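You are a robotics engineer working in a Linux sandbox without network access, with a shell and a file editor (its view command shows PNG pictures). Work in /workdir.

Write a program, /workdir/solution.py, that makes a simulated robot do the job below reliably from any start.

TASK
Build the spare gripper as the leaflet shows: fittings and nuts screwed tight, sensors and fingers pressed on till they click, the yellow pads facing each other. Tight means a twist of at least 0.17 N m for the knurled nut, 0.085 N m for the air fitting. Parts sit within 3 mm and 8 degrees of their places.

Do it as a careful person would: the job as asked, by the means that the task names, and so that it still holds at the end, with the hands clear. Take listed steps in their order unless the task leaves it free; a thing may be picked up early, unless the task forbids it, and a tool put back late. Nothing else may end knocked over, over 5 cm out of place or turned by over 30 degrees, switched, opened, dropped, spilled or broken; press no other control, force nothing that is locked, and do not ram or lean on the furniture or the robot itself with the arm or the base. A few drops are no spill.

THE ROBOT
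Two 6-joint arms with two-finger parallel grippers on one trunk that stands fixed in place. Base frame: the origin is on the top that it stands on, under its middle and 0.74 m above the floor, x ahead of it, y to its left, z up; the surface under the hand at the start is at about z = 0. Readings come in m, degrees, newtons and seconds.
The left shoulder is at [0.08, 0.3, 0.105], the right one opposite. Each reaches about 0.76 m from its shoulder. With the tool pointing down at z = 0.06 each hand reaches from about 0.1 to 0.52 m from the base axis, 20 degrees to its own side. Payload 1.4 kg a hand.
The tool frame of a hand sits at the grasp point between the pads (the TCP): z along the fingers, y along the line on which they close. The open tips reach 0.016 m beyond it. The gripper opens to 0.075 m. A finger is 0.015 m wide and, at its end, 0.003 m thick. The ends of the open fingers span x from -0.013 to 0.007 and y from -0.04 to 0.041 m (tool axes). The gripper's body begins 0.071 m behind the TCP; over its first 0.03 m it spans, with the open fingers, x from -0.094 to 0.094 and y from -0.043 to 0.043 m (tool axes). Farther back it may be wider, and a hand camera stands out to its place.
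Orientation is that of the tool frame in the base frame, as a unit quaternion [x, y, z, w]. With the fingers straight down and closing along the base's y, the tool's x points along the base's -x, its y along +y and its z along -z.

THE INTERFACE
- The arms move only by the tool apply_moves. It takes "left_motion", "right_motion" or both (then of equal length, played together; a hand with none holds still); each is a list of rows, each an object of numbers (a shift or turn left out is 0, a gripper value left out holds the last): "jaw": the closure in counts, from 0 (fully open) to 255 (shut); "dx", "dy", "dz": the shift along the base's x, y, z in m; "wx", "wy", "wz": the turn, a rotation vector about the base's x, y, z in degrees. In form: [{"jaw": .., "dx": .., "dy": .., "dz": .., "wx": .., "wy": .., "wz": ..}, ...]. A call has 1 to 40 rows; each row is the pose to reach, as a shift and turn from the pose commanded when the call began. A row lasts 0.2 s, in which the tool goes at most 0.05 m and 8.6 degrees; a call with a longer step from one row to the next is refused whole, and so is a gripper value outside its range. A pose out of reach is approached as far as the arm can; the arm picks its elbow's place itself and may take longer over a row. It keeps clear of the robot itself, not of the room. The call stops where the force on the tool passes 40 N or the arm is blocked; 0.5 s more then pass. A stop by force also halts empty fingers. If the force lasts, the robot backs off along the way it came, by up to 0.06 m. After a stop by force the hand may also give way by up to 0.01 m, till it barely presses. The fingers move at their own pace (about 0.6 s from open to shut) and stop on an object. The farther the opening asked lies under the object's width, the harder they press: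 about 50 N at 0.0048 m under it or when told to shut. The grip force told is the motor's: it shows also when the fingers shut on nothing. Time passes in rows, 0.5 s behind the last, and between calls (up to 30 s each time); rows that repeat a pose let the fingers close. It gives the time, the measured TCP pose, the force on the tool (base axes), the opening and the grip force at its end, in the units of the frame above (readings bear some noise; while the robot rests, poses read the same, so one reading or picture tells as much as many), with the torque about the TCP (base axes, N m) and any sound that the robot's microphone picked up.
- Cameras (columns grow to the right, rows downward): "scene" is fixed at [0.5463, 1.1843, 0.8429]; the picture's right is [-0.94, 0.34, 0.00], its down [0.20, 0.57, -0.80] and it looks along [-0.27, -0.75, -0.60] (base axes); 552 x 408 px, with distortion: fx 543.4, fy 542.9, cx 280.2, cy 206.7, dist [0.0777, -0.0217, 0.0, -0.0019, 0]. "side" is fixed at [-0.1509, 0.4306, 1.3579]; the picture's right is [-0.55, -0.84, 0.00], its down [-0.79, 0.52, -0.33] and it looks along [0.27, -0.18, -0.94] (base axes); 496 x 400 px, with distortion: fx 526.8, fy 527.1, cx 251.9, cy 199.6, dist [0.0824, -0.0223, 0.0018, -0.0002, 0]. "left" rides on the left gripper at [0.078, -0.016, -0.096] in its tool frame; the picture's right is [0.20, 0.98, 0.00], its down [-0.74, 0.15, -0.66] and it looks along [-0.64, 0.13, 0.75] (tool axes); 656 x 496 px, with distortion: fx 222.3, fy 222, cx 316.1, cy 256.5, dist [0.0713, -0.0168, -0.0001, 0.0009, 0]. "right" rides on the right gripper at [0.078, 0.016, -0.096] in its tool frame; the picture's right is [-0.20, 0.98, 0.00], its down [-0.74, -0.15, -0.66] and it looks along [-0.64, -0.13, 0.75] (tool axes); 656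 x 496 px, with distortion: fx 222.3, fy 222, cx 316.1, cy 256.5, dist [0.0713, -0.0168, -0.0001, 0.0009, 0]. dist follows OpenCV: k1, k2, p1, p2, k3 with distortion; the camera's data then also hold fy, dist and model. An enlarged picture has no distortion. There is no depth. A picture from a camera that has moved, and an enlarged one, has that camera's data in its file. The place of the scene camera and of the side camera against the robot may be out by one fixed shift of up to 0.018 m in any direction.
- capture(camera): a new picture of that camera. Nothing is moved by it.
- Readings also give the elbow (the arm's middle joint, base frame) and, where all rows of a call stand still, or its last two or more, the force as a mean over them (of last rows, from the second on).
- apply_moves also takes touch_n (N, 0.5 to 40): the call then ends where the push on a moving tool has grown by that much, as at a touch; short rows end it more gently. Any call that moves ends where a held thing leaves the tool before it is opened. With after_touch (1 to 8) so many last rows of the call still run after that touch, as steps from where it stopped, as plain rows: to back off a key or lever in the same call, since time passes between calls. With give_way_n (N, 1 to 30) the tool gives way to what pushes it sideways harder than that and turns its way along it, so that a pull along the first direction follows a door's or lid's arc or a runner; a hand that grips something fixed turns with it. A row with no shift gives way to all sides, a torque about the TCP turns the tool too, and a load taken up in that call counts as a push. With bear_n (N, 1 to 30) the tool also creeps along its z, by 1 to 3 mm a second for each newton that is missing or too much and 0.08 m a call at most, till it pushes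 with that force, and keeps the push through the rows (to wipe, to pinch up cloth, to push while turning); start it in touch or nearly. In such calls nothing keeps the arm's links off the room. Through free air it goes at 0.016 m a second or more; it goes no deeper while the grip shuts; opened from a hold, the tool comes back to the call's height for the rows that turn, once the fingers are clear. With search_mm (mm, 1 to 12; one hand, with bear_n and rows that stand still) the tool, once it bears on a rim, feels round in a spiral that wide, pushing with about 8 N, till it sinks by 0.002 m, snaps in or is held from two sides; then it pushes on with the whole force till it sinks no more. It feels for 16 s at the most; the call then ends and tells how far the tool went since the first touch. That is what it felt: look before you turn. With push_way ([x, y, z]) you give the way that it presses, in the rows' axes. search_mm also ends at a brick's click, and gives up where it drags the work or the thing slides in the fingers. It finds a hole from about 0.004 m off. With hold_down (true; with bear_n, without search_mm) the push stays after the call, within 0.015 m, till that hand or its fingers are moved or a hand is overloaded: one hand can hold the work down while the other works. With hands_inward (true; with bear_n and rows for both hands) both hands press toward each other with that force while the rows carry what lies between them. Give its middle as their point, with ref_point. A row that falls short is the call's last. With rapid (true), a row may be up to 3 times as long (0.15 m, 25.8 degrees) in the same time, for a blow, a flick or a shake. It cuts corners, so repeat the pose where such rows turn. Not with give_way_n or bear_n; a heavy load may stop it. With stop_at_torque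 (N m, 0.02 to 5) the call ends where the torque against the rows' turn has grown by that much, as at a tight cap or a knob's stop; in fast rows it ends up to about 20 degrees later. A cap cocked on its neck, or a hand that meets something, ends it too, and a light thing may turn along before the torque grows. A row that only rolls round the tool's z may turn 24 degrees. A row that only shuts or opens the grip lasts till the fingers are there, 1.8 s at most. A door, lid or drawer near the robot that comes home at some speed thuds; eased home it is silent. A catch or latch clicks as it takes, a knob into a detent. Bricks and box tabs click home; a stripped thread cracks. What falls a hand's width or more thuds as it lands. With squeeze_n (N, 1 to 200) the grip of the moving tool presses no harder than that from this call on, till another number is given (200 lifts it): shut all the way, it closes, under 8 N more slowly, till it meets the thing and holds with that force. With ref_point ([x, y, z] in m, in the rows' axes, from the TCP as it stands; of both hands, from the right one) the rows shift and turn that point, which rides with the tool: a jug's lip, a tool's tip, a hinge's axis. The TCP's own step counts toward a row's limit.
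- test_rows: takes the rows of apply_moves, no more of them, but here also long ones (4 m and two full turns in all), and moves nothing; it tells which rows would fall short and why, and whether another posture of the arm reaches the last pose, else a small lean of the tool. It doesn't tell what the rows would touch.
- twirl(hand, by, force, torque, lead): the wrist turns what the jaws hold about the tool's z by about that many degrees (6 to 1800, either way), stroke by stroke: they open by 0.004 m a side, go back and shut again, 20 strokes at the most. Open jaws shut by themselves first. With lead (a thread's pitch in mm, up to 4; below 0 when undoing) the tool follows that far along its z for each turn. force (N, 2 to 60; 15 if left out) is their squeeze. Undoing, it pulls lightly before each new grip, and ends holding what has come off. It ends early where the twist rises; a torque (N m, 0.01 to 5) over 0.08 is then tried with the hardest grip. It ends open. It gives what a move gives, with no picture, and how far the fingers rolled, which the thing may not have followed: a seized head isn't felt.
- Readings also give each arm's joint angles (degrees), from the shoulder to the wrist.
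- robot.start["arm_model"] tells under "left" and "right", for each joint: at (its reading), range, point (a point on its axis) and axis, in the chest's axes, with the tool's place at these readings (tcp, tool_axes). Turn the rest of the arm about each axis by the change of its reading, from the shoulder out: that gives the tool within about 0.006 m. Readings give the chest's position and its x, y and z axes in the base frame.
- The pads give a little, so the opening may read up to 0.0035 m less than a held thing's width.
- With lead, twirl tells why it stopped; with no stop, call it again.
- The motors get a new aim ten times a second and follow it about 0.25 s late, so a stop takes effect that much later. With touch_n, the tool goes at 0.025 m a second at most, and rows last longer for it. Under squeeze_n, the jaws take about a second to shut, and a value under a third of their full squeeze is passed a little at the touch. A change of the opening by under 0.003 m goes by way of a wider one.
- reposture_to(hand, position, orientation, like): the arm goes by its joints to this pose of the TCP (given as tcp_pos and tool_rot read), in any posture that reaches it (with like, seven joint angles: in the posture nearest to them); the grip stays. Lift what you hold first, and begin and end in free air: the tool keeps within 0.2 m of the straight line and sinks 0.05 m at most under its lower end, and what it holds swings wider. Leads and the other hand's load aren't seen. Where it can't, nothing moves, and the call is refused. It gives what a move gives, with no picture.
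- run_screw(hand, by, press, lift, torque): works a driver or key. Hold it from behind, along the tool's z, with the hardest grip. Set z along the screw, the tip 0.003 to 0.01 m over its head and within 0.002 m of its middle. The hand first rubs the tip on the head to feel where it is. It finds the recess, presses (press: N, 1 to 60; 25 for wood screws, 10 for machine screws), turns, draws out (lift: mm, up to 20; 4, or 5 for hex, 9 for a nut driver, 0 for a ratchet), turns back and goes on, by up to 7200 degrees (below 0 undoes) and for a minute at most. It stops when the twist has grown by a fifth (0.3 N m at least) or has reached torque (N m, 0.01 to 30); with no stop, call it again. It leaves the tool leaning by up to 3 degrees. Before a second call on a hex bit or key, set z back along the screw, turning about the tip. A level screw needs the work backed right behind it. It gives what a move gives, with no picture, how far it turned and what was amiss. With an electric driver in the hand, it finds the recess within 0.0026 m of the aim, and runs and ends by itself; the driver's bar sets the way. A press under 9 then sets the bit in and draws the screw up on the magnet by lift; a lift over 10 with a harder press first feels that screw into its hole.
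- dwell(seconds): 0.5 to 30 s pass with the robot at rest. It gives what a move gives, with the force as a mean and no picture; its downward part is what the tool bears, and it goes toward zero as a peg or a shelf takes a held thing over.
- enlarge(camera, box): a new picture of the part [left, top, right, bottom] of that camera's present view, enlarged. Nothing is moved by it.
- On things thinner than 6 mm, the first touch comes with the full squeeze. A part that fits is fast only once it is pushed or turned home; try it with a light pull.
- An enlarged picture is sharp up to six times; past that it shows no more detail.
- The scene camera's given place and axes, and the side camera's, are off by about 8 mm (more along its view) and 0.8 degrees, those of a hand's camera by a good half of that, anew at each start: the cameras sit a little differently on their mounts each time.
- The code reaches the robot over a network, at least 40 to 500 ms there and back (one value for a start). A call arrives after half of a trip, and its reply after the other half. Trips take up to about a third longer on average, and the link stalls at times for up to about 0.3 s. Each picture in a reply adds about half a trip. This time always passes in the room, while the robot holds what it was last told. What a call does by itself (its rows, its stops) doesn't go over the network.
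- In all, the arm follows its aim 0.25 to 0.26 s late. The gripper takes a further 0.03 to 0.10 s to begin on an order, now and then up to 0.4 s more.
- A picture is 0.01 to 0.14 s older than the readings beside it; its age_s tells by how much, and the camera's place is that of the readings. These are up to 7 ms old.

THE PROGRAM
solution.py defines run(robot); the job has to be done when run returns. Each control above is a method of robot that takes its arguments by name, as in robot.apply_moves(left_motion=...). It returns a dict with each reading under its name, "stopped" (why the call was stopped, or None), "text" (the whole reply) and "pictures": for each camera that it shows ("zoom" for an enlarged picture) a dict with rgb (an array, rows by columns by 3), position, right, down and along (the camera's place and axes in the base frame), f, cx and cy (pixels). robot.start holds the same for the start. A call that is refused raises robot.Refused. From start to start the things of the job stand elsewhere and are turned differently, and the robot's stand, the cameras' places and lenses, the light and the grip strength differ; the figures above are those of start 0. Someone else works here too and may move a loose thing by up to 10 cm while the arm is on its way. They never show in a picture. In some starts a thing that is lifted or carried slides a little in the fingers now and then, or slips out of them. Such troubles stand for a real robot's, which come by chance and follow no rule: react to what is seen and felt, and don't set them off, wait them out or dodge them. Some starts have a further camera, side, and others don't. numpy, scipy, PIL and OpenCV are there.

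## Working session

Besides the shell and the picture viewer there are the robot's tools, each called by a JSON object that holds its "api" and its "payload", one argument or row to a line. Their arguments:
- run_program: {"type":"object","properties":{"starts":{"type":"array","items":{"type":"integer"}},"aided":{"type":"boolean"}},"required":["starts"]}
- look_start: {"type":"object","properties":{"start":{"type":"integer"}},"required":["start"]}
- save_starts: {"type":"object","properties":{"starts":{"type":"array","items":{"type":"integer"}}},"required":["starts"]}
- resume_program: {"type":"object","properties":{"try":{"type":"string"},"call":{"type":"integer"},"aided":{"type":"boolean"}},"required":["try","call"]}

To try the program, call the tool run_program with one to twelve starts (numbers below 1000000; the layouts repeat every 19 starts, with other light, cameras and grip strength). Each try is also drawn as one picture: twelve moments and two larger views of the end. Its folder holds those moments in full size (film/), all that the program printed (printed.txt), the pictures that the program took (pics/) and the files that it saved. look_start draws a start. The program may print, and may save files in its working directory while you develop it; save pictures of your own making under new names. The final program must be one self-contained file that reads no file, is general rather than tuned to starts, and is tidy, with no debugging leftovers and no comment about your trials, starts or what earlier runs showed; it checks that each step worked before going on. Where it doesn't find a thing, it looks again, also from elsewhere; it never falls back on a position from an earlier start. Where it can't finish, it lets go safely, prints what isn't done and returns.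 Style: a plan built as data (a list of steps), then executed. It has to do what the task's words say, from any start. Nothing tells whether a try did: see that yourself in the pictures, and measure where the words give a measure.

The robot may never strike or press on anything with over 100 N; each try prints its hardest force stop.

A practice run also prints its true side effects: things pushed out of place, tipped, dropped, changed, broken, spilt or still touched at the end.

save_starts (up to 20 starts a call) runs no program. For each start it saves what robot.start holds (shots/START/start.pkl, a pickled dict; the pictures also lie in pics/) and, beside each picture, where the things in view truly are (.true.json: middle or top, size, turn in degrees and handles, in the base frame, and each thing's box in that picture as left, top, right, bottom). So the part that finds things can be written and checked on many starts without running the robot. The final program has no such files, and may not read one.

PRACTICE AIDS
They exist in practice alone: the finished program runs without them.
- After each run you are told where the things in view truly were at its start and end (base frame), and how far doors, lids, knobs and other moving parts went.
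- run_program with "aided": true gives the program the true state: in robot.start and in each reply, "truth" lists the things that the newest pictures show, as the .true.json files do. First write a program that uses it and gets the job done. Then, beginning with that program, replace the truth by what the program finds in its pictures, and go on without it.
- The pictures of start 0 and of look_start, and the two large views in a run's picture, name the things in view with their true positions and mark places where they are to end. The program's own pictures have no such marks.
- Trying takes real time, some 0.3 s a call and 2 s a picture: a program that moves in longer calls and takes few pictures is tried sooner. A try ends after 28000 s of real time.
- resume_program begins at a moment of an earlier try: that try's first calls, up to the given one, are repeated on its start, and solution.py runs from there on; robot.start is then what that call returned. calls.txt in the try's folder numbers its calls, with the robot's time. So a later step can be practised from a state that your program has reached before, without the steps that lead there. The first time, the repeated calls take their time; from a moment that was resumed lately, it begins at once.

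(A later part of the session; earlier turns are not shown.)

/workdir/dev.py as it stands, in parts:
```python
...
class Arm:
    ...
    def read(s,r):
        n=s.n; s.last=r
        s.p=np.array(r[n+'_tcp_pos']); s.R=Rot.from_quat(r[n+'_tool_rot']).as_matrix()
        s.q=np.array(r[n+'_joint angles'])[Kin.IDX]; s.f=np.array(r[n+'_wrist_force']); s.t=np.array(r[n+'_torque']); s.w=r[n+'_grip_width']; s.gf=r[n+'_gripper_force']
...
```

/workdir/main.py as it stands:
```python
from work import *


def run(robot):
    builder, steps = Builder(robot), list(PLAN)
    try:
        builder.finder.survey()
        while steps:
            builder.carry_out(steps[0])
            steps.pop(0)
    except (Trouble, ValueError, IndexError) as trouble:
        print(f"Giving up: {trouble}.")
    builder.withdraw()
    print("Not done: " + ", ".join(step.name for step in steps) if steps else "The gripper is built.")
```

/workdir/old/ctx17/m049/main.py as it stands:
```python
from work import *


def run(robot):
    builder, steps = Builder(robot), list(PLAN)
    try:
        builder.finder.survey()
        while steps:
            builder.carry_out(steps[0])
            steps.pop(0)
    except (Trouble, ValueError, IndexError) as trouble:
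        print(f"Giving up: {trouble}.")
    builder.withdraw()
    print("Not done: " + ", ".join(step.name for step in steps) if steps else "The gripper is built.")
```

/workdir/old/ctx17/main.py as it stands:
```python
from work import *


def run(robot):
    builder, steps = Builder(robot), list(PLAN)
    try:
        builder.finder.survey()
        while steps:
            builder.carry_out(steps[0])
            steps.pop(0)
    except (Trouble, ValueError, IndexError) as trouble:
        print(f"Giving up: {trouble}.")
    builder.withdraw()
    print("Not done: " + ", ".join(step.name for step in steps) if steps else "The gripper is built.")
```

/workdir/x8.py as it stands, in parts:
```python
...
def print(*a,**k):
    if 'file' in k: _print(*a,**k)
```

```bash
cd /workdir && ls && cat x16.py && cat fin.py && cat modules.txt && wc -l solution.py old/ctx17/final_049.py
```

```text
an1.py
arm.py
cache
cal1.py
cal2.py
cam.py
cfg.py
cov.py
debug.py
dev.py
e1.py
ed.py
fc.py
ff.py
ff2.py
fh.pkl
fh.py
fh2.pkl
fh2.py
fin.py
final.py
find.py
fp.py
geo.py
geo1.py
hand.py
kin.py
kinds.py
lg.sh
lr.sh
main.py
memlog.sh
mk.py
mk.sh
modules.txt
mont.py
off.py
old
pc.py
pd.py
pg.pkl
pg.py
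pics
pl.py
plan.py
plot.py
r21.sh
rect.py
replay.py
room.py
route.py
rp.py
runs
shapes.py
sheet.py
shots
show.py
sight.py
solution.py
st.py
start0
t1.py
t10.py
t100.py
t101.py
t102.py
t103.py
t104.py
t105.py
t106.py
t107.py
t108.py
t109.py
t11.py
t110.py
t111.py
t12.py
t13.py
t14.py
t15.py
t16.py
t17.py
t2.py
t20.py
t21.py
t22.py
t23.py
t24.py
t25.py
t26.py
t3.py
t30.py
t31.py
t32.py
t4.py
t40.py
t41.py
t42.py
t5.py
t50.py
t51.py
t52.py
t53.py
t54.py
t55.py
t56.py
t57.py
t58.py
t59.py
t6.py
t60.py
t61.py
t62.py
t63.py
t64.py
t65.py
t66.py
t67.py
t68.py
t69.py
t7.py
t70.py
t71.py
t72.py
t73.py
t74.py
t75.py
t76.py
t77.py
t78.py
t79.py
t8.py
t80.py
t81.py
t82.py
t83.py
t84.py
t85.py
t86.py
t87.py
t88.py
t89.py
t9.py
t90.py
t91.py
t92.py
t93.py
t94.py
t95.py
t96.py
t97.py
t98.py
t99.py
tools.py
truth.py
tumble.py
v
vd.py
vis.py
work.py
x0.py
x1.py
x10.py
x11.py
x12.py
x13.py
x14.py
x15.py
x16.py
x2.py
x3.py
x4.py
x5.py
x6.py
x7.py
x8.py
x9.py
def where(kind):
    ROBOT.capture(camera='scene')
    return [(np.round(np.multiply(t['centre'],1000)).tolist(),t['yaw'],t['tilt']) for t in ROBOT.truth if NAMES.get(t['name'])==kind]
def run(robot):
    robot=begin(robot); B=restore('050_start372/ck_s.pk'); room=B.room; ROBOT.n=0
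    for h in room.hands: h.take(robot.start); h.aim=h.read; h.hold=None
    for s in PLAN[:9]:
        part=room.all(s.kind)[0]; room.parts.remove(part); Seat(part,s,room.housing,None)
    part=room.all('nut')[0]; part.put(flat(421,-304,0,0),part.kind.stances[0],(5,5,10)); step=B.step=PLAN[9]
    for i in range(4):
        hold,route=B.pick(part,step)
        if not route.stance: break
        B.set_down(hold,route.goal,route.stance); say('PUT',part.middle,part.kind.stances.index(part.stance))
    print(where('nut'))
#!/usr/bin/env python3
# builds the final solution.py from the modules, without the logging
import ast,re,builtins
mods=open('/workdir/modules.txt').read().split()+['main.py']
TITLES={'vis.py':'Pictures, shapes and the fitting of edges','shapes.py':'The shapes of the parts and of the robot','sight.py':'Colours and sightings',
 'kinds.py':'Parts and calibration','arm.py':'Kinematics','hand.py':'One arm with its camera','room.py':'Obstacles and ways','tumble.py':'Parts in odd poses','find.py':'Finding the parts',
 'route.py':'Choosing hands and grasps','plan.py':'The plan, in the order of the leaflet','work.py':'Carrying out the plan'}
HEAD='''"""Builds the spare gripper as its leaflet shows.

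The hand cameras find the parts by colour and edges, and calibrate the soft arms on the way. Each step of PLAN picks a
part, brings it over its site, lowers it while one picture shows both part and housing, screws or presses it home and
checks it. After any trouble the step starts over from where things are. Lengths are in mm, angles in degrees.
"""
'''
def logs(n):
    if isinstance(n,ast.Expr) and isinstance(n.value,ast.Call) and getattr(n.value.func,'id','') in ('say','note','state'): return True
    return isinstance(n,(ast.If,ast.For)) and not n.orelse and all(map(logs,n.body))
src=HEAD
for f in mods:
    t=open('/workdir/'+f).read(); lines=t.split('\n'); drop=set()
    for n in ast.walk(ast.parse(t)):
        if isinstance(n,ast.stmt) and logs(n): drop|=set(range(n.lineno-1,n.end_lineno))
    t='\n'.join(l for i,l in enumerate(lines) if i not in drop and not l.endswith('# debug'))
    t=re.sub(r'^from (%s) import \*\n'%'|'.join(m[:-3] for m in mods),'',t,flags=re.M).strip('\n')
    gapl='\n\n\n' if re.match('class|def|@',t) else '\n\n'
    src+=(f'# {"-"*4} {TITLES[f]} '.ljust(120,'-')+gapl if f in TITLES else '')+t+'\n\n\n'
src=src.rstrip('\n')+'\n'; tree=ast.parse(src); open('/workdir/solution.py','w').write(src); open('/workdir/final.py','w').write(src)
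loads={n.id for n in ast.walk(tree) if isinstance(n,ast.Name) and isinstance(n.ctx,ast.Load)}; attrs={n.attr for n in ast.walk(tree) if isinstance(n,ast.Attribute) and isinstance(n.ctx,ast.Load)}
defs=set(dir(builtins))
for n in ast.walk(tree):
    if isinstance(n,(ast.FunctionDef,ast.ClassDef)):
        defs.add(n.name)
        if n.name not in loads|attrs and not n.name.startswith('__') and n.name!='run': print('unused def',n.name)
    if isinstance(n,ast.alias):
        defs.add(n.asname or n.name)
        if (n.asname or n.name) not in loads: print('unused import',n.name)
    if isinstance(n,ast.arg): defs.add(n.arg)
    if isinstance(n,ast.ExceptHandler): defs.add(n.name)
    if isinstance(n,ast.Name) and isinstance(n.ctx,ast.Store): defs.add(n.id)
    if isinstance(n,ast.Attribute) and isinstance(n.ctx,ast.Store) and n.attr not in attrs: print('unused attr',n.attr,n.lineno)
    if isinstance(n,ast.FunctionDef):
        L={m.id for m in ast.walk(n) if isinstance(m,ast.Name) and isinstance(m.ctx,ast.Load)}
        for m in ast.walk(n):
            v=m.id if isinstance(m,ast.Name) and isinstance(m.ctx,ast.Store) else m.arg if isinstance(m,ast.arg) else None
            if v and v not in L and v not in('_','self'): print('unused',v,'in',n.name)
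print('undefined',loads-defs); print(len(src.split('\n')),'lines; long:',[i+1 for i,l in enumerate(src.split('\n')) if len(l)>130])
geo.py vis.py shapes.py sight.py kinds.py arm.py hand.py room.py tumble.py find.py route.py plan.py work.py
  2577 solution.py
  2455 old/ctx17/final_049.py
  5032 total
```

{"api": "resume_program", "payload": {
  "try": "049_start372",
  "call": 535,
  "aided": true
}}

```text
start 372: the program ran to its end; ended at 706 s after 47 calls; force stops 0; side effects: gr nut1 is still touched; picture: runs/052_start372/film.png
truly, at the start (base frame, m): gripper housing middle [0.314, 0.106, 0.03], turned -81.0 degrees; pinion middle [0.494, 0.174, 0.013], turned -143.0 degrees; gripper cover middle [0.452, 0.291, 0.016], turned -84.0 degrees; toothed jaw middle [0.315, 0.308, 0.018], turned 94.0 degrees; dowel pin middle [0.497, -0.028, 0.014], turned 45.0 degrees; toothed jaw middle [0.444, 0.437, 0.018], turned 78.0 degrees; dowel pin middle [0.207, 0.037, 0.014], turned 12.0 degrees; gripper finger middle [0.2, 0.481, 0.034], turned -65.0 degrees; knurled nut middle [0.259, -0.02, 0.009], turned 114.0 degrees; air fitting middle [0.46, 0.08, 0.018], turned -64.0 degrees; jaw sensor middle [0.363, -0.045, 0.024], turned 138.0 degrees; gripper finger middle [0.148, 0.358, 0.034], turned 158.0 degrees; knurled nut middle [0.445, -0.302, 0.009], turned -168.0 degrees; air fitting middle [0.17, -0.08, 0.018], turned -86.0 degrees; jaw sensor middle [0.119, -0.185, 0.024], turned -43.0 degrees; cover rest middle [0.452, 0.291, 0.006], turned -84.0 degrees
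truly, at the end (base frame, m): gripper housing middle [0.313, 0.107, 0.03], turned -81.0 degrees; pinion middle [0.316, 0.107, 0.039], turned -120.0 degrees; gripper cover middle [0.316, 0.108, 0.042], turned -81.0 degrees; toothed jaw middle [0.334, 0.101, 0.044], turned 99.0 degrees; dowel pin middle [0.323, 0.18, 0.04], turned 54.0 degrees; toothed jaw middle [0.297, 0.115, 0.044], turned -81.0 degrees; dowel pin middle [0.308, 0.034, 0.04], turned 23.0 degrees; gripper finger middle [0.2, 0.481, 0.034], turned -65.0 degrees; knurled nut middle [0.34, 0.039, 0.055], turned 113.0 degrees; air fitting middle [0.266, 0.074, 0.048], turned 32.0 degrees; jaw sensor middle [0.363, -0.045, 0.024], turned 138.0 degrees; gripper finger middle [0.148, 0.358, 0.034], turned 158.0 degrees; knurled nut middle [0.191, 0.225, 0.035], turned 24.0 degrees; air fitting middle [0.258, 0.124, 0.048], turned -89.0 degrees; cover rest middle [0.452, 0.291, 0.006], turned -84.0 degrees; pin holder middle [0.403, -0.17, 0.013], turned -90.0 degrees
[([340.0, 39.0, 55.0], 113.0, 0), ([191.0, 225.0, 35.0], 24.0, 0)]
```

```bash
cd /workdir && cat runs/052_start372/log.txt | cut -c1-200 | tail -60
```

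```text
[0 0s] travel right 1 11.4 [ 421. -304.   69.]
[2 649s] inverse 0.68 0.23
[2 649s] see nut [ 0.2  -0.27 -2.49  0.86  0.64  0.  ] 0.68 0.68
[2 649s] travel right 1 11.5 [ 411.03 -304.39   60.14]
[4 652s] inverse 0.46 -0.4
[4 652s] see nut [-0.15  1.18  1.01 -0.08 -0.87  0.96] 0.63 0.62
[4 652s] route right 91.9 lean 134 [ 250.  -233.9   12.1]
[4 652s] eased [ 0.  0.  0. -0.  0.  0.]
[7 655s] see nut [-1.52  0.57  0.04 -0.16 -0.36  0.11] 0.56 0.55
[7 655s] at grasp [-0.8   0.09 -1.97 -0.35  0.31  0.02] true [-1.9  4.3] yaw 162.0 tilt 180
[8 656s] gripped p [ 411.95 -303.42   16.29] lag [0.2 0.  0.2] f [-0.1  0.3  0.4] tq [0.01 0.   0.02] w 21.9 g 53 
[11 658s] held 0.57 news [-1.96 -0.54  0.92  0.66 -1.6  -0.7 ] surprise 6.6 taken [-1.07 -0.32 -0.11  0.24 -1.17 -0.97]
[11 658s] travel right 1 2.9 [ 250.35 -232.57   47.05]
[13 664s] held 0.56 news [-1.23 -0.37  0.03  0.06  0.89 -0.05] surprise 4.0 taken [-0.86 -0.25 -0.38  0.04  0.71 -0.13]
[15 666s] set down [ 1.65 -0.95  1.58 -0.07 -0.41 -0.24]
[19 670s] PUT [ 251.69 -225.94   12.1 ] 1
[19 670s] travel right 1 12.5 [ 225. -320.  165.]
[20 674s] travel left 1 2.6 [ 251.74 -213.77   64.17]
[22 680s] see nut [-2.6   5.1  -0.39  1.02  0.    0.53] 0.74 0.71
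[22 680s] route left 43.8 lean 45 [190. 225.   0.]
[22 680s] eased [ 0.  0.  0.  0.  0. -0.]
[25 682s] see nut [-0.78  1.58  1.55 -0.55  0.   -0.47] 0.64 0.63
[25 682s] at grasp [-0.45 -0.42 -1.57  0.18  0.04 -0.31] true [-1.9  2.2] yaw 180.0 tilt 90
[26 684s] gripped p [ 249.69 -209.38   20.2 ] lag [0.4 0.2 0.7] f [-0.7  0.8  0.6] tq [ 0.01 -0.01  0.  ] w 22.6 g 54 
[29 685s] held 0.61 news [-0.38  2.33  0.46 -4.51  3.02 -4.46] surprise 36.8 taken [ 1.41  1.09 -1.87 -1.17  3.16 -4.01]
[29 685s] travel left 8 2.0 [196.34 228.47  44.63]
[31 692s] held 0.72 news [-0.26  1.5   0.39 -2.64  3.12 -2.6 ] surprise 16.3 taken [ 0.36  0.45 -0.75 -0.2   2.22 -1.02]
[33 694s] set down [ 0.96 -0.6   2.73 -0.11 -0.09 -0.21]
[37 698s] PUT [190.96 224.4    8.9 ] 0
[37 698s] travel left 1 13.6 [190.96 224.4   69.  ]
[39 700s] inverse 0.55 -0.32
[39 700s] see nut [ 1.62 -0.43 -1.05  0.32  0.67 -0.65] 0.71 0.76
[39 700s] route left -4.7 lean 0 None
[39 700s] eased [0. 0. 0. 0. 0. 0.]
[42 702s] see nut [ 0.23  0.78  0.03  0.37  0.52 -0.03] 0.76 0.72
[42 702s] at grasp [-0.03  0.9  -1.17  0.14  0.1  -0.24] true [-0.3  0.5] yaw 24.0 tilt 0
[43 704s] gripped p [191.55 223.51  23.98] lag [-0.7 -0.2 -0.5] f [ 0.8 -0.3  1.4] tq [-0.01  0.    0.01] w 22.5 g 54 
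[46 706s] held 0.72 news [-1.3   0.42  0.5   0.84 -1.06  0.  ] surprise 3.0 taken [-0.8   0.29 -0.14  0.65 -0.69  0.01]
```

```bash
cd /workdir && ./fin.py && cp solution.py old/ctx17/final_053.py && mkdir -p old/ctx17/m053 && cp $(cat modules.txt) main.py old/ctx17/m053/ && python3 -c "
import ast;ast.parse(open('solution.py').read())
import solution; print(len(solution.PLAN))" && grep -n "open(\|pickle\|truth\|debug" solution.py | head
```

```text
unused total in overlay
unused total in overlay
unused cost in best_route
unused cost in best_route
unused score in sweep
unused score in sweep
undefined set()
2486 lines; long: []
14
```

{"api": "run_program", "payload": {
  "starts": [384,385,386,387,388,389,390,391,392,393,394,395]
}}

```text
start 384: the program ran to its end; ended at 1094 s after 856 calls; force stops 0; side effects: none; picture: runs/053_start384/film.png
truly, at the start (base frame, m): gripper housing middle [0.294, -0.209, 0.03], turned 169.0 degrees; pinion middle [0.349, -0.095, 0.013], turned 176.0 degrees; gripper cover middle [0.33, 0.067, 0.016], turned -93.0 degrees; toothed jaw middle [0.19, -0.01, 0.018], turned -123.0 degrees; dowel pin middle [0.38, -0.325, 0.014], turned 123.0 degrees; toothed jaw middle [0.235, 0.182, 0.018], turned 32.0 degrees; dowel pin middle [0.251, -0.53, 0.014], turned 62.0 degrees; gripper finger middle [0.094, -0.064, 0.034], turned -51.0 degrees; knurled nut middle [0.387, -0.367, 0.009], turned -61.0 degrees; air fitting middle [0.169, -0.385, 0.018], turned 62.0 degrees; jaw sensor middle [0.105, -0.465, 0.024], turned -45.0 degrees; gripper finger middle [0.32, 0.194, 0.034], turned -127.0 degrees; knurled nut middle [0.151, -0.267, 0.009], turned -161.0 degrees; air fitting middle [0.144, -0.19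, 0.018], turned -47.0 degrees; jaw sensor middle [0.217, -0.386, 0.024], turned -74.0 degrees; orange load plug middle [0.348, 0.309, 0.028], turned 0.0 degrees
truly, at the end (base frame, m): gripper housing middle [0.292, -0.208, 0.03], turned 172.0 degrees; pinion middle [0.291, -0.21, 0.039], turned 138.0 degrees; gripper cover middle [0.291, -0.209, 0.042], turned 172.0 degrees; toothed jaw middle [0.303, -0.194, 0.044], turned 172.0 degrees; dowel pin middle [0.359, -0.238, 0.04], turned 174.0 degrees; toothed jaw middle [0.278, -0.226, 0.044], turned -8.0 degrees; dowel pin middle [0.224, -0.182, 0.04], turned 143.0 degrees; gripper finger middle [0.326, -0.207, 0.082], turned 172.0 degrees; knurled nut middle [0.219, -0.214, 0.055], turned 55.0 degrees; air fitting middle [0.275, -0.153, 0.048], turned -141.0 degrees; jaw sensor middle [0.309, -0.265, 0.044], turned 66.0 degrees; gripper finger middle [0.255, -0.213, 0.082], turned -8.0 degrees; knurled nut middle [0.364, -0.207, 0.055], turned -174.0 degrees; air fitting middle [0.324, -0.16, 0.048], turned -139.0 degrees; jaw sensor middle [0.259, -0.258, 0.044], turned -9.0 degrees; heat sink middle [0.183, 0.308, 0.027], turned -86.0 degrees
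second toothed jaw: the right hand doesn't get to its place
second toothed jaw: the right hand doesn't get to its place
second knurled nut: there is no clear way for the right arm
The gripper is built.

start 385: the program ran to its end; ended at 1174 s after 864 calls; force stops 0; side effects: none; picture: runs/053_start385/film.png
truly, at the start (base frame, m): gripper housing middle [0.381, 0.201, 0.03], turned 72.0 degrees; pinion middle [0.288, 0.37, 0.013], turned 158.0 degrees; gripper cover middle [0.457, 0.414, 0.016], turned -91.0 degrees; toothed jaw middle [0.212, 0.048, 0.018], turned 106.0 degrees; dowel pin middle [0.397, 0.018, 0.014], turned 152.0 degrees; toothed jaw middle [0.288, 0.445, 0.018], turned -133.0 degrees; dowel pin middle [0.489, -0.106, 0.014], turned 110.0 degrees; gripper finger middle [0.176, 0.326, 0.034], turned 69.0 degrees; knurled nut middle [0.342, -0.207, 0.009], turned 6.0 degrees; air fitting middle [0.26, -0.123, 0.018], turned -3.0 degrees; jaw sensor middle [0.453, 0.068, 0.024], turned 50.0 degrees; gripper finger middle [0.455, 0.551, 0.034], turned 121.0 degrees; knurled nut middle [0.336, 0.003, 0.009], turned 110.0 degrees; air fitting middle [0.3, -0.201, 0.018], turned -138.0 degrees; jaw sensor middle [0.323, -0.115, 0.024], turned -119.0 degrees; cover rest middle [0.457, 0.414, 0.006], turned -91.0 degrees
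truly, at the end (base frame, m): gripper housing middle [0.38, 0.202, 0.03], turned 73.0 degrees; pinion middle [0.377, 0.203, 0.039], turned -144.0 degrees; gripper cover middle [0.377, 0.203, 0.042], turned -107.0 degrees; toothed jaw middle [0.363, 0.217, 0.044], turned -107.0 degrees; dowel pin middle [0.415, 0.266, 0.04], turned -105.0 degrees; toothed jaw middle [0.391, 0.189, 0.044], turned 73.0 degrees; dowel pin middle [0.339, 0.14, 0.04], turned -178.0 degrees; gripper finger middle [0.38, 0.238, 0.082], turned -107.0 degrees; knurled nut middle [0.37, 0.131, 0.055], turned 42.0 degrees; air fitting middle [0.436, 0.211, 0.048], turned 64.0 degrees; jaw sensor middle [0.335, 0.242, 0.044], turned 153.0 degrees; gripper finger middle [0.375, 0.168, 0.082], turned 73.0 degrees; knurled nut middle [0.384, 0.275, 0.055], turned 161.0 degrees; air fitting middle [0.422, 0.163, 0.048], turned -72.0 degrees; jaw sensor middle [0.32, 0.194, 0.044], turned 28.0 degrees; cover rest middle [0.457, 0.414, 0.006], turned -91.0 degrees
The gripper is built.

start 386: the program ran to its end; ended at 2578 s after 1748 calls; force stops 0; side effects: none; picture: runs/053_start386/film.png
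truly, at the start (base frame, m): gripper housing middle [0.361, -0.192, 0.03], turned -102.0 degrees; pinion middle [0.163, -0.325, 0.013], turned -131.0 degrees; gripper cover middle [0.459, 0.065, 0.016], turned -98.0 degrees; toothed jaw middle [0.261, 0.024, 0.018], turned -87.0 degrees; dowel pin middle [0.448, -0.357, 0.014], turned 8.0 degrees; toothed jaw middle [0.248, 0.171, 0.018], turned -133.0 degrees; dowel pin middle [0.268, -0.331, 0.014], turned -38.0 degrees; gripper finger middle [0.059, -0.073, 0.034], turned 69.0 degrees; knurled nut middle [0.327, -0.381, 0.009], turned 153.0 degrees; air fitting middle [0.259, -0.408, 0.018], turned 170.0 degrees; jaw sensor middle [0.481, -0.411, 0.024], turned 3.0 degrees; gripper finger middle [0.172, -0.2, 0.034], turned -170.0 degrees; knurled nut middle [0.189, -0.455, 0.009], turned 101.0 degrees; air fitting middle [0.311, -0.522, 0.009], turned 111.0 degrees; jaw sensor middle [0.475, -0.231, 0.024], turned 174.0 degrees; yellow load plug middle [0.448, 0.297, 0.028], turned 0.0 degrees
truly, at the end (base frame, m): gripper housing middle [0.358, -0.19, 0.03], turned -103.0 degrees; pinion middle [0.36, -0.191, 0.039], turned 20.0 degrees; gripper cover middle [0.36, -0.192, 0.042], turned -103.0 degrees; toothed jaw middle [0.346, -0.177, 0.044], turned -103.0 degrees; dowel pin middle [0.394, -0.126, 0.04], turned 56.0 degrees; toothed jaw middle [0.375, -0.205, 0.044], turned 77.0 degrees; dowel pin middle [0.327, -0.256, 0.04], turned -22.0 degrees; gripper finger middle [0.36, -0.227, 0.082], turned 78.0 degrees; knurled nut middle [0.358, -0.263, 0.055], turned 161.0 degrees; air fitting middle [0.302, -0.203, 0.048], turned -142.0 degrees; jaw sensor middle [0.417, -0.179, 0.044], turned 4.0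 degrees; gripper finger middle [0.361, -0.155, 0.082], turned -103.0 degrees; knurled nut middle [0.363, -0.119, 0.055], turned -179.0 degrees; air fitting middle [0.314, -0.154, 0.048], turned -146.0 degrees; jaw sensor middle [0.405, -0.227, 0.044], turned 131.0 degrees; heat sink middle [0.283, 0.33, 0.027], turned -93.0 degrees
pinion: the pinion isn't where it was
second toothed jaw: the second toothed jaw doesn't go in
first knurled nut: the first knurled nut doesn't go in
second knurled nut: the second knurled nut doesn't go in
The gripper is built.

start 387: the program ran to its end; ended at 1151 s after 843 calls; force stops 0; side effects: none; picture: runs/053_start387/film.png
truly, at the start (base frame, m): gripper housing middle [0.303, 0.172, 0.03], turned 9.0 degrees; pinion middle [0.178, 0.269, 0.013], turned 168.0 degrees; gripper cover middle [0.374, 0.373, 0.016], turned -57.0 degrees; toothed jaw middle [0.335, 0.521, 0.018], turned 149.0 degrees; dowel pin middle [0.426, -0.043, 0.014], turned -70.0 degrees; toothed jaw middle [0.025, 0.444, 0.018], turned 54.0 degrees; dowel pin middle [0.194, 0.012, 0.014], turned -30.0 degrees; gripper finger middle [0.145, 0.414, 0.034], turned 139.0 degrees; knurled nut middle [0.157, 0.087, 0.009], turned 111.0 degrees; air fitting middle [0.475, -0.077, 0.018], turned 28.0 degrees; jaw sensor middle [0.368, -0.114, 0.024], turned 122.0 degrees; gripper finger middle [0.424, 0.555, 0.034], turned -133.0 degrees; knurled nut middle [0.259, 0.011, 0.009], turned -125.0 degrees; air fitting middle [0.14, -0.008, 0.018], turned 55.0 degrees; jaw sensor middle [0.207, -0.064, 0.024], turned 173.0 degrees; cover rest middle [0.374, 0.373, 0.006], turned -57.0 degrees
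truly, at the end (base frame, m): gripper housing middle [0.305, 0.174, 0.03], turned 8.0 degrees; pinion middle [0.304, 0.176, 0.039], turned 130.0 degrees; gripper cover middle [0.305, 0.177, 0.042], turned 8.0 degrees; toothed jaw middle [0.297, 0.158, 0.044], turned 8.0 degrees; dowel pin middle [0.232, 0.184, 0.04], turned -151.0 degrees; toothed jaw middle [0.312, 0.194, 0.044], turned -172.0 degrees; dowel pin middle [0.377, 0.168, 0.04], turned -22.0 degrees; gripper finger middle [0.271, 0.164, 0.082], turned 8.0 degrees; knurled nut middle [0.236, 0.152, 0.055], turned 96.0 degrees; air fitting middle [0.287, 0.119, 0.048], turned 106.0 degrees; jaw sensor middle [0.273, 0.224, 0.044], turned 56.0 degrees; gripper finger middle [0.337, 0.188, 0.082], turned -172.0 degrees; knurled nut middle [0.373, 0.2, 0.055], turned -37.0 degrees; air fitting middle [0.337, 0.126, 0.048], turned 44.0 degrees; jaw sensor middle [0.322, 0.231, 0.044], turned -165.0 degrees; cover rest middle [0.374, 0.373, 0.006], turned -57.0 degrees
first air fitting: there is no clear way for the left arm
The gripper is built.

start 388: the program ran to its end; ended at 1104 s after 912 calls; force stops 0; side effects: none; picture: runs/053_start388/film.png
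truly, at the start (base frame, m): gripper housing middle [0.177, -0.008, 0.03], turned 19.0 degrees; pinion middle [0.018, 0.08, 0.013], turned 46.0 degrees; gripper cover middle [0.37, 0.163, 0.016], turned -88.0 degrees; toothed jaw middle [0.339, -0.072, 0.018], turned -26.0 degrees; dowel pin middle [0.36, -0.38, 0.014], turned 11.0 degrees; toothed jaw middle [0.225, 0.324, 0.018], turned 79.0 degrees; dowel pin middle [0.34, -0.449, 0.014], turned 164.0 degrees; gripper finger middle [0.386, 0.312, 0.034], turned 69.0 degrees; knurled nut middle [0.214, -0.384, 0.009], turned 1.0 degrees; air fitting middle [0.369, -0.184, 0.018], turned -14.0 degrees; jaw sensor middle [0.393, -0.243, 0.024], turned 12.0 degrees; gripper finger middle [0.207, 0.23, 0.034], turned 97.0 degrees; knurled nut middle [0.235, -0.455, 0.009], turned -41.0 degrees; air fitting middle [0.071, -0.127, 0.018], turned -128.0 degrees; jaw sensor middle [0.323, -0.139, 0.024], turned -165.0 degrees; pin holder middle [0.303, -0.32, 0.013], turned -90.0 degrees
truly, at the end (base frame, m): gripper housing middle [0.177, -0.007, 0.03], turned 17.0 degrees; pinion middle [0.177, -0.004, 0.039], turned -131.0 degrees; gripper cover middle [0.177, -0.003, 0.042], turned -163.0 degrees; toothed jaw middle [0.172, -0.024, 0.044], turned 17.0 degrees; dowel pin middle [0.104, -0.008, 0.04], turned 75.0 degrees; toothed jaw middle [0.181, 0.015, 0.044], turned -163.0 degrees; dowel pin middle [0.25, -0.001, 0.04], turned -120.0 degrees; gripper finger middle [0.146, -0.022, 0.082], turned 17.0 degrees; knurled nut middle [0.113, -0.039, 0.055], turned -169.0 degrees; air fitting middle [0.216, -0.049, 0.048], turned 3.0 degrees; jaw sensor middle [0.138, 0.038, 0.044], turned 13.0 degrees; gripper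 finger middle [0.207, 0.013, 0.082], turned -163.0 degrees; knurled nut middle [0.241, 0.03, 0.055], turned 43.0 degrees; air fitting middle [0.169, -0.063, 0.048], turned -54.0 degrees; jaw sensor middle [0.186, 0.053, 0.044], turned -177.0 degrees; heat sink middle [0.183, 0.408, 0.027], turned -86.0 degrees
pinion: there is no clear way for the right arm
pinion: there is no clear way for the left arm
The gripper is built.

start 389: the program ran to its end; ended at 1566 s after 1106 calls; force stops 0; side effects: none; picture: runs/053_start389/film.png
truly, at the start (base frame, m): gripper housing middle [0.364, 0.103, 0.03], turned -93.0 degrees; pinion middle [0.369, -0.274, 0.013], turned 58.0 degrees; gripper cover middle [0.401, 0.362, 0.016], turned -95.0 degrees; toothed jaw middle [0.346, 0.511, 0.018], turned 176.0 degrees; dowel pin middle [0.497, -0.122, 0.014], turned -109.0 degrees; toothed jaw middle [0.412, -0.015, 0.018], turned -176.0 degrees; dowel pin middle [0.507, -0.268, 0.014], turned 34.0 degrees; gripper finger middle [0.227, 0.083, 0.034], turned 18.0 degrees; knurled nut middle [0.499, -0.184, 0.009], turned -147.0 degrees; air fitting middle [0.287, -0.194, 0.018], turned -111.0 degrees; jaw sensor middle [0.121, -0.167, 0.024], turned 65.0 degrees; gripper finger middle [0.247, 0.234, 0.034], turned 152.0 degrees; knurled nut middle [0.274, -0.044, 0.009], turned -62.0 degrees; air fitting middle [0.37, -0.323, 0.018], turned 24.0 degrees; jaw sensor middle [0.204, -0.126, 0.024], turned -143.0 degrees; cover rest middle [0.401, 0.362, 0.006], turned -95.0 degrees
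truly, at the end (base frame, m): gripper housing middle [0.363, 0.106, 0.03], turned -95.0 degrees; pinion middle [0.365, 0.106, 0.039], turned 143.0 degrees; gripper cover middle [0.365, 0.107, 0.042], turned 85.0 degrees; toothed jaw middle [0.349, 0.117, 0.044], turned -95.0 degrees; dowel pin middle [0.389, 0.175, 0.04], turned 170.0 degrees; toothed jaw middle [0.382, 0.095, 0.044], turned 85.0 degrees; dowel pin middle [0.341, 0.037, 0.04], turned -73.0 degrees; gripper finger middle [0.36, 0.141, 0.082], turned -95.0 degrees; knurled nut middle [0.357, 0.178, 0.055], turned 24.0 degrees; air fitting middle [0.309, 0.085, 0.048], turned -48.0 degrees; jaw sensor middle [0.419, 0.127, 0.044], turned 45.0 degrees; gripper finger middle [0.37, 0.071, 0.082], turned 85.0 degrees; knurled nut middle [0.373, 0.034, 0.055], turned -58.0 degrees; air fitting middle [0.313, 0.135, 0.048], turned 29.0 degrees; jaw sensor middle [0.415, 0.077, 0.044], turned -86.0 degrees; cover rest middle [0.401, 0.362, 0.006], turned -95.0 degrees
first dowel pin: the first dowel pin doesn't go in
The gripper is built.

start 390: the program ran to its end; ended at 1413 s after 1248 calls; force stops 0; side effects: none; picture: runs/053_start390/film.png
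truly, at the start (base frame, m): gripper housing middle [0.25, 0.297, 0.03], turned -21.0 degrees; pinion middle [0.232, -0.171, 0.013], turned -14.0 degrees; gripper cover middle [0.428, 0.441, 0.016], turned -82.0 degrees; toothed jaw middle [0.325, 0.569, 0.018], turned -22.0 degrees; dowel pin middle [0.334, -0.089, 0.014], turned 171.0 degrees; toothed jaw middle [0.124, 0.45, 0.018], turned -20.0 degrees; dowel pin middle [0.344, -0.155, 0.014], turned 137.0 degrees; gripper finger middle [0.111, 0.565, 0.034], turned -169.0 degrees; knurled nut middle [0.206, -0.037, 0.009], turned -169.0 degrees; air fitting middle [0.182, 0.041, 0.018], turned 19.0 degrees; jaw sensor middle [0.477, -0.066, 0.024], turned 144.0 degrees; gripper finger middle [0.509, 0.436, 0.034], turned -19.0 degrees; knurled nut middle [0.306, 0.033, 0.009], turned -175.0 degrees; air fitting middle [0.259, -0.015, 0.018], turned -173.0 degrees; jaw sensor middle [0.205, -0.213, 0.024], turned 174.0 degrees; cover rest middle [0.428, 0.441, 0.006], turned -82.0 degrees
truly, at the end (base frame, m): gripper housing middle [0.239, 0.319, 0.03], turned 27.0 degrees; pinion middle [0.238, 0.321, 0.039], turned -31.0 degrees; gripper cover middle [0.238, 0.321, 0.042], turned -154.0 degrees; toothed jaw middle [0.238, 0.341, 0.044], turned -153.0 degrees; dowel pin middle [0.309, 0.337, 0.04], turned -11.0 degrees; toothed jaw middle [0.236, 0.301, 0.044], turned 27.0 degrees; dowel pin middle [0.167, 0.305, 0.04], turned -28.0 degrees; gripper finger middle [0.21, 0.298, 0.082], turned 27.0 degrees; knurled nut middle [0.181, 0.277, 0.055], turned -148.0 degrees; air fitting middle [0.24, 0.262, 0.048], turned 153.0 degrees; jaw sensor middle [0.237, 0.379, 0.044], turned -114.0 degrees;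 gripper finger middle [0.265, 0.344, 0.082], turned -153.0 degrees; knurled nut middle [0.295, 0.366, 0.055], turned -83.0 degrees; air fitting middle [0.285, 0.284, 0.048], turned -87.0 degrees; jaw sensor middle [0.192, 0.356, 0.044], turned -133.0 degrees; cover rest middle [0.428, 0.441, 0.006], turned -82.0 degrees
second air fitting: the housing isn't where it was
second dowel pin: the dowel has left the fingers
second sensor: the second sensor didn't click
The gripper is built.

start 391: the program ran to its end; ended at 1097 s after 872 calls; force stops 0; side effects: none; picture: runs/053_start391/film.png
truly, at the start (base frame, m): gripper housing middle [0.314, 0.106, 0.03], turned -81.0 degrees; pinion middle [0.494, 0.174, 0.013], turned -143.0 degrees; gripper cover middle [0.452, 0.291, 0.016], turned -84.0 degrees; toothed jaw middle [0.315, 0.308, 0.018], turned 94.0 degrees; dowel pin middle [0.497, -0.028, 0.014], turned 45.0 degrees; toothed jaw middle [0.444, 0.437, 0.018], turned 78.0 degrees; dowel pin middle [0.207, 0.037, 0.014], turned 12.0 degrees; gripper finger middle [0.2, 0.481, 0.034], turned -65.0 degrees; knurled nut middle [0.259, -0.02, 0.009], turned 114.0 degrees; air fitting middle [0.46, 0.08, 0.018], turned -64.0 degrees; jaw sensor middle [0.363, -0.045, 0.024], turned 138.0 degrees; gripper finger middle [0.148, 0.358, 0.034], turned 158.0 degrees; knurled nut middle [0.445, -0.302, 0.009], turned -168.0 degrees; air fitting middle [0.17, -0.08, 0.018], turned -86.0 degrees; jaw sensor middle [0.119, -0.185, 0.024], turned -43.0 degrees; cover rest middle [0.452, 0.291, 0.006], turned -84.0 degrees
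truly, at the end (base frame, m): gripper housing middle [0.313, 0.109, 0.03], turned -82.0 degrees; pinion middle [0.315, 0.109, 0.039], turned -121.0 degrees; gripper cover middle [0.315, 0.11, 0.042], turned -83.0 degrees; toothed jaw middle [0.333, 0.103, 0.044], turned 98.0 degrees; dowel pin middle [0.324, 0.182, 0.04], turned 52.0 degrees; toothed jaw middle [0.296, 0.118, 0.044], turned -83.0 degrees; dowel pin middle [0.306, 0.037, 0.04], turned 21.0 degrees; gripper finger middle [0.303, 0.144, 0.082], turned -82.0 degrees; knurled nut middle [0.338, 0.041, 0.055], turned 111.0 degrees; air fitting middle [0.265, 0.077, 0.048], turned 29.0 degrees; jaw sensor middle [0.37, 0.091, 0.044], turned 86.0 degrees; gripper finger middle [0.327, 0.077, 0.082], turned 97.0 degrees; knurled nut middle [0.292, 0.178, 0.055], turned -62.0 degrees; air fitting middle [0.258, 0.127, 0.048], turned -92.0 degrees; jaw sensor middle [0.363, 0.141, 0.044], turned 98.0 degrees; heat sink middle [0.283, 0.558, 0.027], turned -86.0 degrees
The gripper is built.

start 392: the program ran to its end; ended at 1062 s after 801 calls; force stops 0; side effects: none; picture: runs/053_start392/film.png
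truly, at the start (base frame, m): gripper housing middle [0.352, 0.186, 0.03], turned -79.0 degrees; pinion middle [0.339, 0.024, 0.013], turned -92.0 degrees; gripper cover middle [0.426, 0.453, 0.016], turned -95.0 degrees; toothed jaw middle [0.32, 0.533, 0.018], turned 176.0 degrees; dowel pin middle [0.409, -0.18, 0.014], turned -163.0 degrees; toothed jaw middle [0.289, 0.374, 0.018], turned 116.0 degrees; dowel pin middle [0.278, -0.193, 0.014], turned -32.0 degrees; gripper finger middle [0.183, 0.353, 0.034], turned -1.0 degrees; knurled nut middle [0.196, -0.101, 0.009], turned -173.0 degrees; air fitting middle [0.208, 0.004, 0.018], turned -145.0 degrees; jaw sensor middle [0.484, 0.123, 0.024], turned 72.0 degrees; gripper finger middle [0.462, 0.309, 0.034], turned -2.0 degrees; knurled nut middle [0.145, 0.005, 0.009], turned -121.0 degrees; air fitting middle [0.463, -0.097, 0.018], turned -36.0 degrees; jaw sensor middle [0.262, -0.079, 0.024], turned 21.0 degrees; cover rest middle [0.426, 0.453, 0.006], turned -95.0 degrees
truly, at the end (base frame, m): gripper housing middle [0.353, 0.186, 0.03], turned -78.0 degrees; pinion middle [0.356, 0.186, 0.039], turned -125.0 degrees; gripper cover middle [0.356, 0.186, 0.042], turned 102.0 degrees; toothed jaw middle [0.374, 0.18, 0.044], turned 102.0 degrees; dowel pin middle [0.359, 0.259, 0.04], turned -61.0 degrees; toothed jaw middle [0.337, 0.193, 0.044], turned -79.0 degrees; dowel pin middle [0.353, 0.113, 0.04], turned 102.0 degrees; gripper finger middle [0.37, 0.154, 0.082], turned 102.0 degrees; knurled nut middle [0.384, 0.12, 0.055], turned -170.0 degrees; air fitting middle [0.308, 0.151, 0.048], turned -147.0 degrees; jaw sensor middle [0.402, 0.221, 0.044], turned 174.0 degrees; gripper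 finger middle [0.341, 0.219, 0.082], turned -78.0 degrees; knurled nut middle [0.328, 0.253, 0.055], turned -71.0 degrees; air fitting middle [0.298, 0.2, 0.048], turned 47.0 degrees; jaw sensor middle [0.412, 0.172, 0.044], turned 2.0 degrees; cover rest middle [0.427, 0.453, 0.006], turned -95.0 degrees
The gripper is built.

start 393: the program ran to its end; ended at 1318 s after 850 calls; force stops 0; side effects: none; picture: runs/053_start393/film.png
truly, at the start (base frame, m): gripper housing middle [0.264, 0.083, 0.03], turned -39.0 degrees; pinion middle [0.443, 0.097, 0.013], turned -124.0 degrees; gripper cover middle [0.433, 0.34, 0.016], turned -61.0 degrees; toothed jaw middle [0.315, 0.447, 0.018], turned -59.0 degrees; dowel pin middle [0.207, -0.255, 0.014], turned -11.0 degrees; toothed jaw middle [0.303, 0.342, 0.018], turned -135.0 degrees; dowel pin middle [0.255, -0.236, 0.014], turned -41.0 degrees; gripper finger middle [0.539, 0.423, 0.034], turned -178.0 degrees; knurled nut middle [0.253, -0.34, 0.009], turned 8.0 degrees; air fitting middle [0.513, 0.119, 0.018], turned 16.0 degrees; jaw sensor middle [0.506, 0.024, 0.024], turned -82.0 degrees; gripper finger middle [0.453, 0.21, 0.034], turned -143.0 degrees; knurled nut middle [0.471, -0.322, 0.009], turned -6.0 degrees; air fitting middle [0.27, -0.109, 0.018], turned 152.0 degrees; jaw sensor middle [0.435, -0.077, 0.024], turned 64.0 degrees; cover rest middle [0.433, 0.34, 0.006], turned -61.0 degrees
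truly, at the end (base frame, m): gripper housing middle [0.263, 0.082, 0.03], turned -39.0 degrees; pinion middle [0.264, 0.084, 0.039], turned -177.0 degrees; gripper cover middle [0.264, 0.083, 0.042], turned -39.0 degrees; toothed jaw middle [0.244, 0.078, 0.044], turned -38.0 degrees; dowel pin middle [0.22, 0.143, 0.04], turned -19.0 degrees; toothed jaw middle [0.283, 0.092, 0.044], turned 141.0 degrees; dowel pin middle [0.309, 0.026, 0.04], turned 73.0 degrees; gripper finger middle [0.296, 0.069, 0.082], turned 141.0 degrees; knurled nut middle [0.2, 0.118, 0.055], turned 105.0 degrees; air fitting middle [0.211, 0.058, 0.048], turned -107.0 degrees; jaw sensor middle [0.277, 0.141, 0.044], turned -91.0 degrees; gripper finger middle [0.231, 0.101, 0.082], turned -38.0 degrees; knurled nut middle [0.329, 0.051, 0.055], turned 36.0 degrees; air fitting middle [0.25, 0.027, 0.048], turned -168.0 degrees; jaw sensor middle [0.316, 0.11, 0.044], turned -94.0 degrees; cover rest middle [0.433, 0.34, 0.006], turned -61.0 degrees
The gripper is built.

start 394: the program ran to its end; ended at 742 s after 472 calls; force stops 0; side effects: none; picture: runs/053_start394/film.png
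truly, at the start (base frame, m): gripper housing middle [0.287, 0.223, 0.03], turned -96.0 degrees; pinion middle [0.408, -0.032, 0.013], turned 31.0 degrees; gripper cover middle [0.269, 0.44, 0.016], turned -68.0 degrees; toothed jaw middle [0.36, 0.069, 0.018], turned 11.0 degrees; dowel pin middle [0.086, 0.038, 0.014], turned -41.0 degrees; toothed jaw middle [0.144, 0.136, 0.018], turned -98.0 degrees; dowel pin middle [0.417, 0.211, 0.014], turned -122.0 degrees; gripper finger middle [-0.003, 0.42, 0.034], turned 105.0 degrees; knurled nut middle [0.246, 0.065, 0.009], turned 128.0 degrees; air fitting middle [0.128, -0.01, 0.018], turned 13.0 degrees; jaw sensor middle [0.365, -0.218, 0.024], turned -9.0 degrees; gripper finger middle [0.134, 0.542, 0.034], turned 94.0 degrees; knurled nut middle [0.058, 0.159, 0.009], turned -67.0 degrees; air fitting middle [0.201, 0.069, 0.018], turned 8.0 degrees; jaw sensor middle [0.12, 0.037, 0.024], turned -155.0 degrees; cover rest middle [0.269, 0.44, 0.006], turned -68.0 degrees
truly, at the end (base frame, m): gripper housing middle [0.286, 0.224, 0.03], turned -97.0 degrees; pinion middle [0.289, 0.224, 0.039], turned 69.0 degrees; gripper cover middle [0.269, 0.44, 0.016], turned -68.0 degrees; toothed jaw middle [0.305, 0.213, 0.044], turned 83.0 degrees; dowel pin middle [0.086, 0.038, 0.014], turned -41.0 degrees; toothed jaw middle [0.272, 0.236, 0.044], turned -97.0 degrees; dowel pin middle [0.262, 0.156, 0.04], turned -54.0 degrees; gripper finger middle [-0.003, 0.42, 0.034], turned 105.0 degrees; knurled nut middle [0.246, 0.065, 0.009], turned 128.0 degrees; air fitting middle [0.238, 0.255, 0.048], turned 58.0 degrees; jaw sensor middle [0.365, -0.218, 0.024], turned -9.0 degrees; gripper finger middle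 [0.134, 0.542, 0.034], turned 94.0 degrees; knurled nut middle [0.058, 0.159, 0.009], turned -67.0 degrees; air fitting middle [0.232, 0.205, 0.048], turned -16.0 degrees; jaw sensor middle [0.12, 0.037, 0.024], turned -155.0 degrees; cover rest middle [0.269, 0.44, 0.006], turned -68.0 degrees
Giving up: the dowel can't be found.
Not done: second dowel pin, cover, first knurled nut, second knurled nut, first sensor, second sensor, first finger, second finger

start 395: the program ran to its end; ended at 1354 s after 876 calls; force stops 0; side effects: none; picture: runs/053_start395/film.png
truly, at the start (base frame, m): gripper housing middle [0.358, 0.004, 0.03], turned 64.0 degrees; pinion middle [0.508, -0.122, 0.013], turned 48.0 degrees; gripper cover middle [0.414, 0.239, 0.016], turned -116.0 degrees; toothed jaw middle [0.282, 0.34, 0.018], turned 121.0 degrees; dowel pin middle [0.227, -0.242, 0.014], turned 10.0 degrees; toothed jaw middle [0.299, -0.143, 0.018], turned 11.0 degrees; dowel pin middle [0.491, -0.068, 0.014], turned 74.0 degrees; gripper finger middle [0.195, 0.279, 0.034], turned 126.0 degrees; knurled nut middle [0.535, -0.3, 0.009], turned 175.0 degrees; air fitting middle [0.209, -0.092, 0.018], turned 160.0 degrees; jaw sensor middle [0.187, -0.17, 0.024], turned -138.0 degrees; gripper finger middle [0.224, 0.152, 0.034], turned -137.0 degrees; knurled nut middle [0.285, -0.397, 0.009], turned 32.0 degrees; air fitting middle [0.362, -0.367, 0.018], turned 134.0 degrees; jaw sensor middle [0.506, -0.199, 0.024], turned -59.0 degrees; pin holder middle [0.403, -0.27, 0.013], turned -90.0 degrees
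truly, at the end (base frame, m): gripper housing middle [0.361, 0.006, 0.03], turned 56.0 degrees; pinion middle [0.359, 0.007, 0.039], turned 30.0 degrees; gripper cover middle [0.359, 0.007, 0.042], turned 56.0 degrees; toothed jaw middle [0.351, 0.026, 0.044], turned -124.0 degrees; dowel pin middle [0.414, 0.056, 0.04], turned -70.0 degrees; toothed jaw middle [0.367, -0.012, 0.044], turned 56.0 degrees; dowel pin middle [0.304, -0.041, 0.04], turned -21.0 degrees; gripper finger middle [0.373, 0.041, 0.082], turned -124.0 degrees; knurled nut middle [0.331, -0.059, 0.055], turned 23.0 degrees; air fitting middle [0.418, -0.003, 0.048], turned -149.0 degrees; jaw sensor middle [0.33, 0.057, 0.044], turned 9.0 degrees; gripper finger middle [0.345, -0.027, 0.082], turned 56.0 degrees; knurled nut middle [0.388, 0.074, 0.055], turned 120.0 degrees; air fitting middle [0.39, -0.044, 0.048], turned -76.0 degrees; jaw sensor middle [0.302, 0.016, 0.044], turned -65.0 degrees; heat sink middle [0.283, 0.458, 0.027], turned -86.0 degrees
The gripper is built.
```

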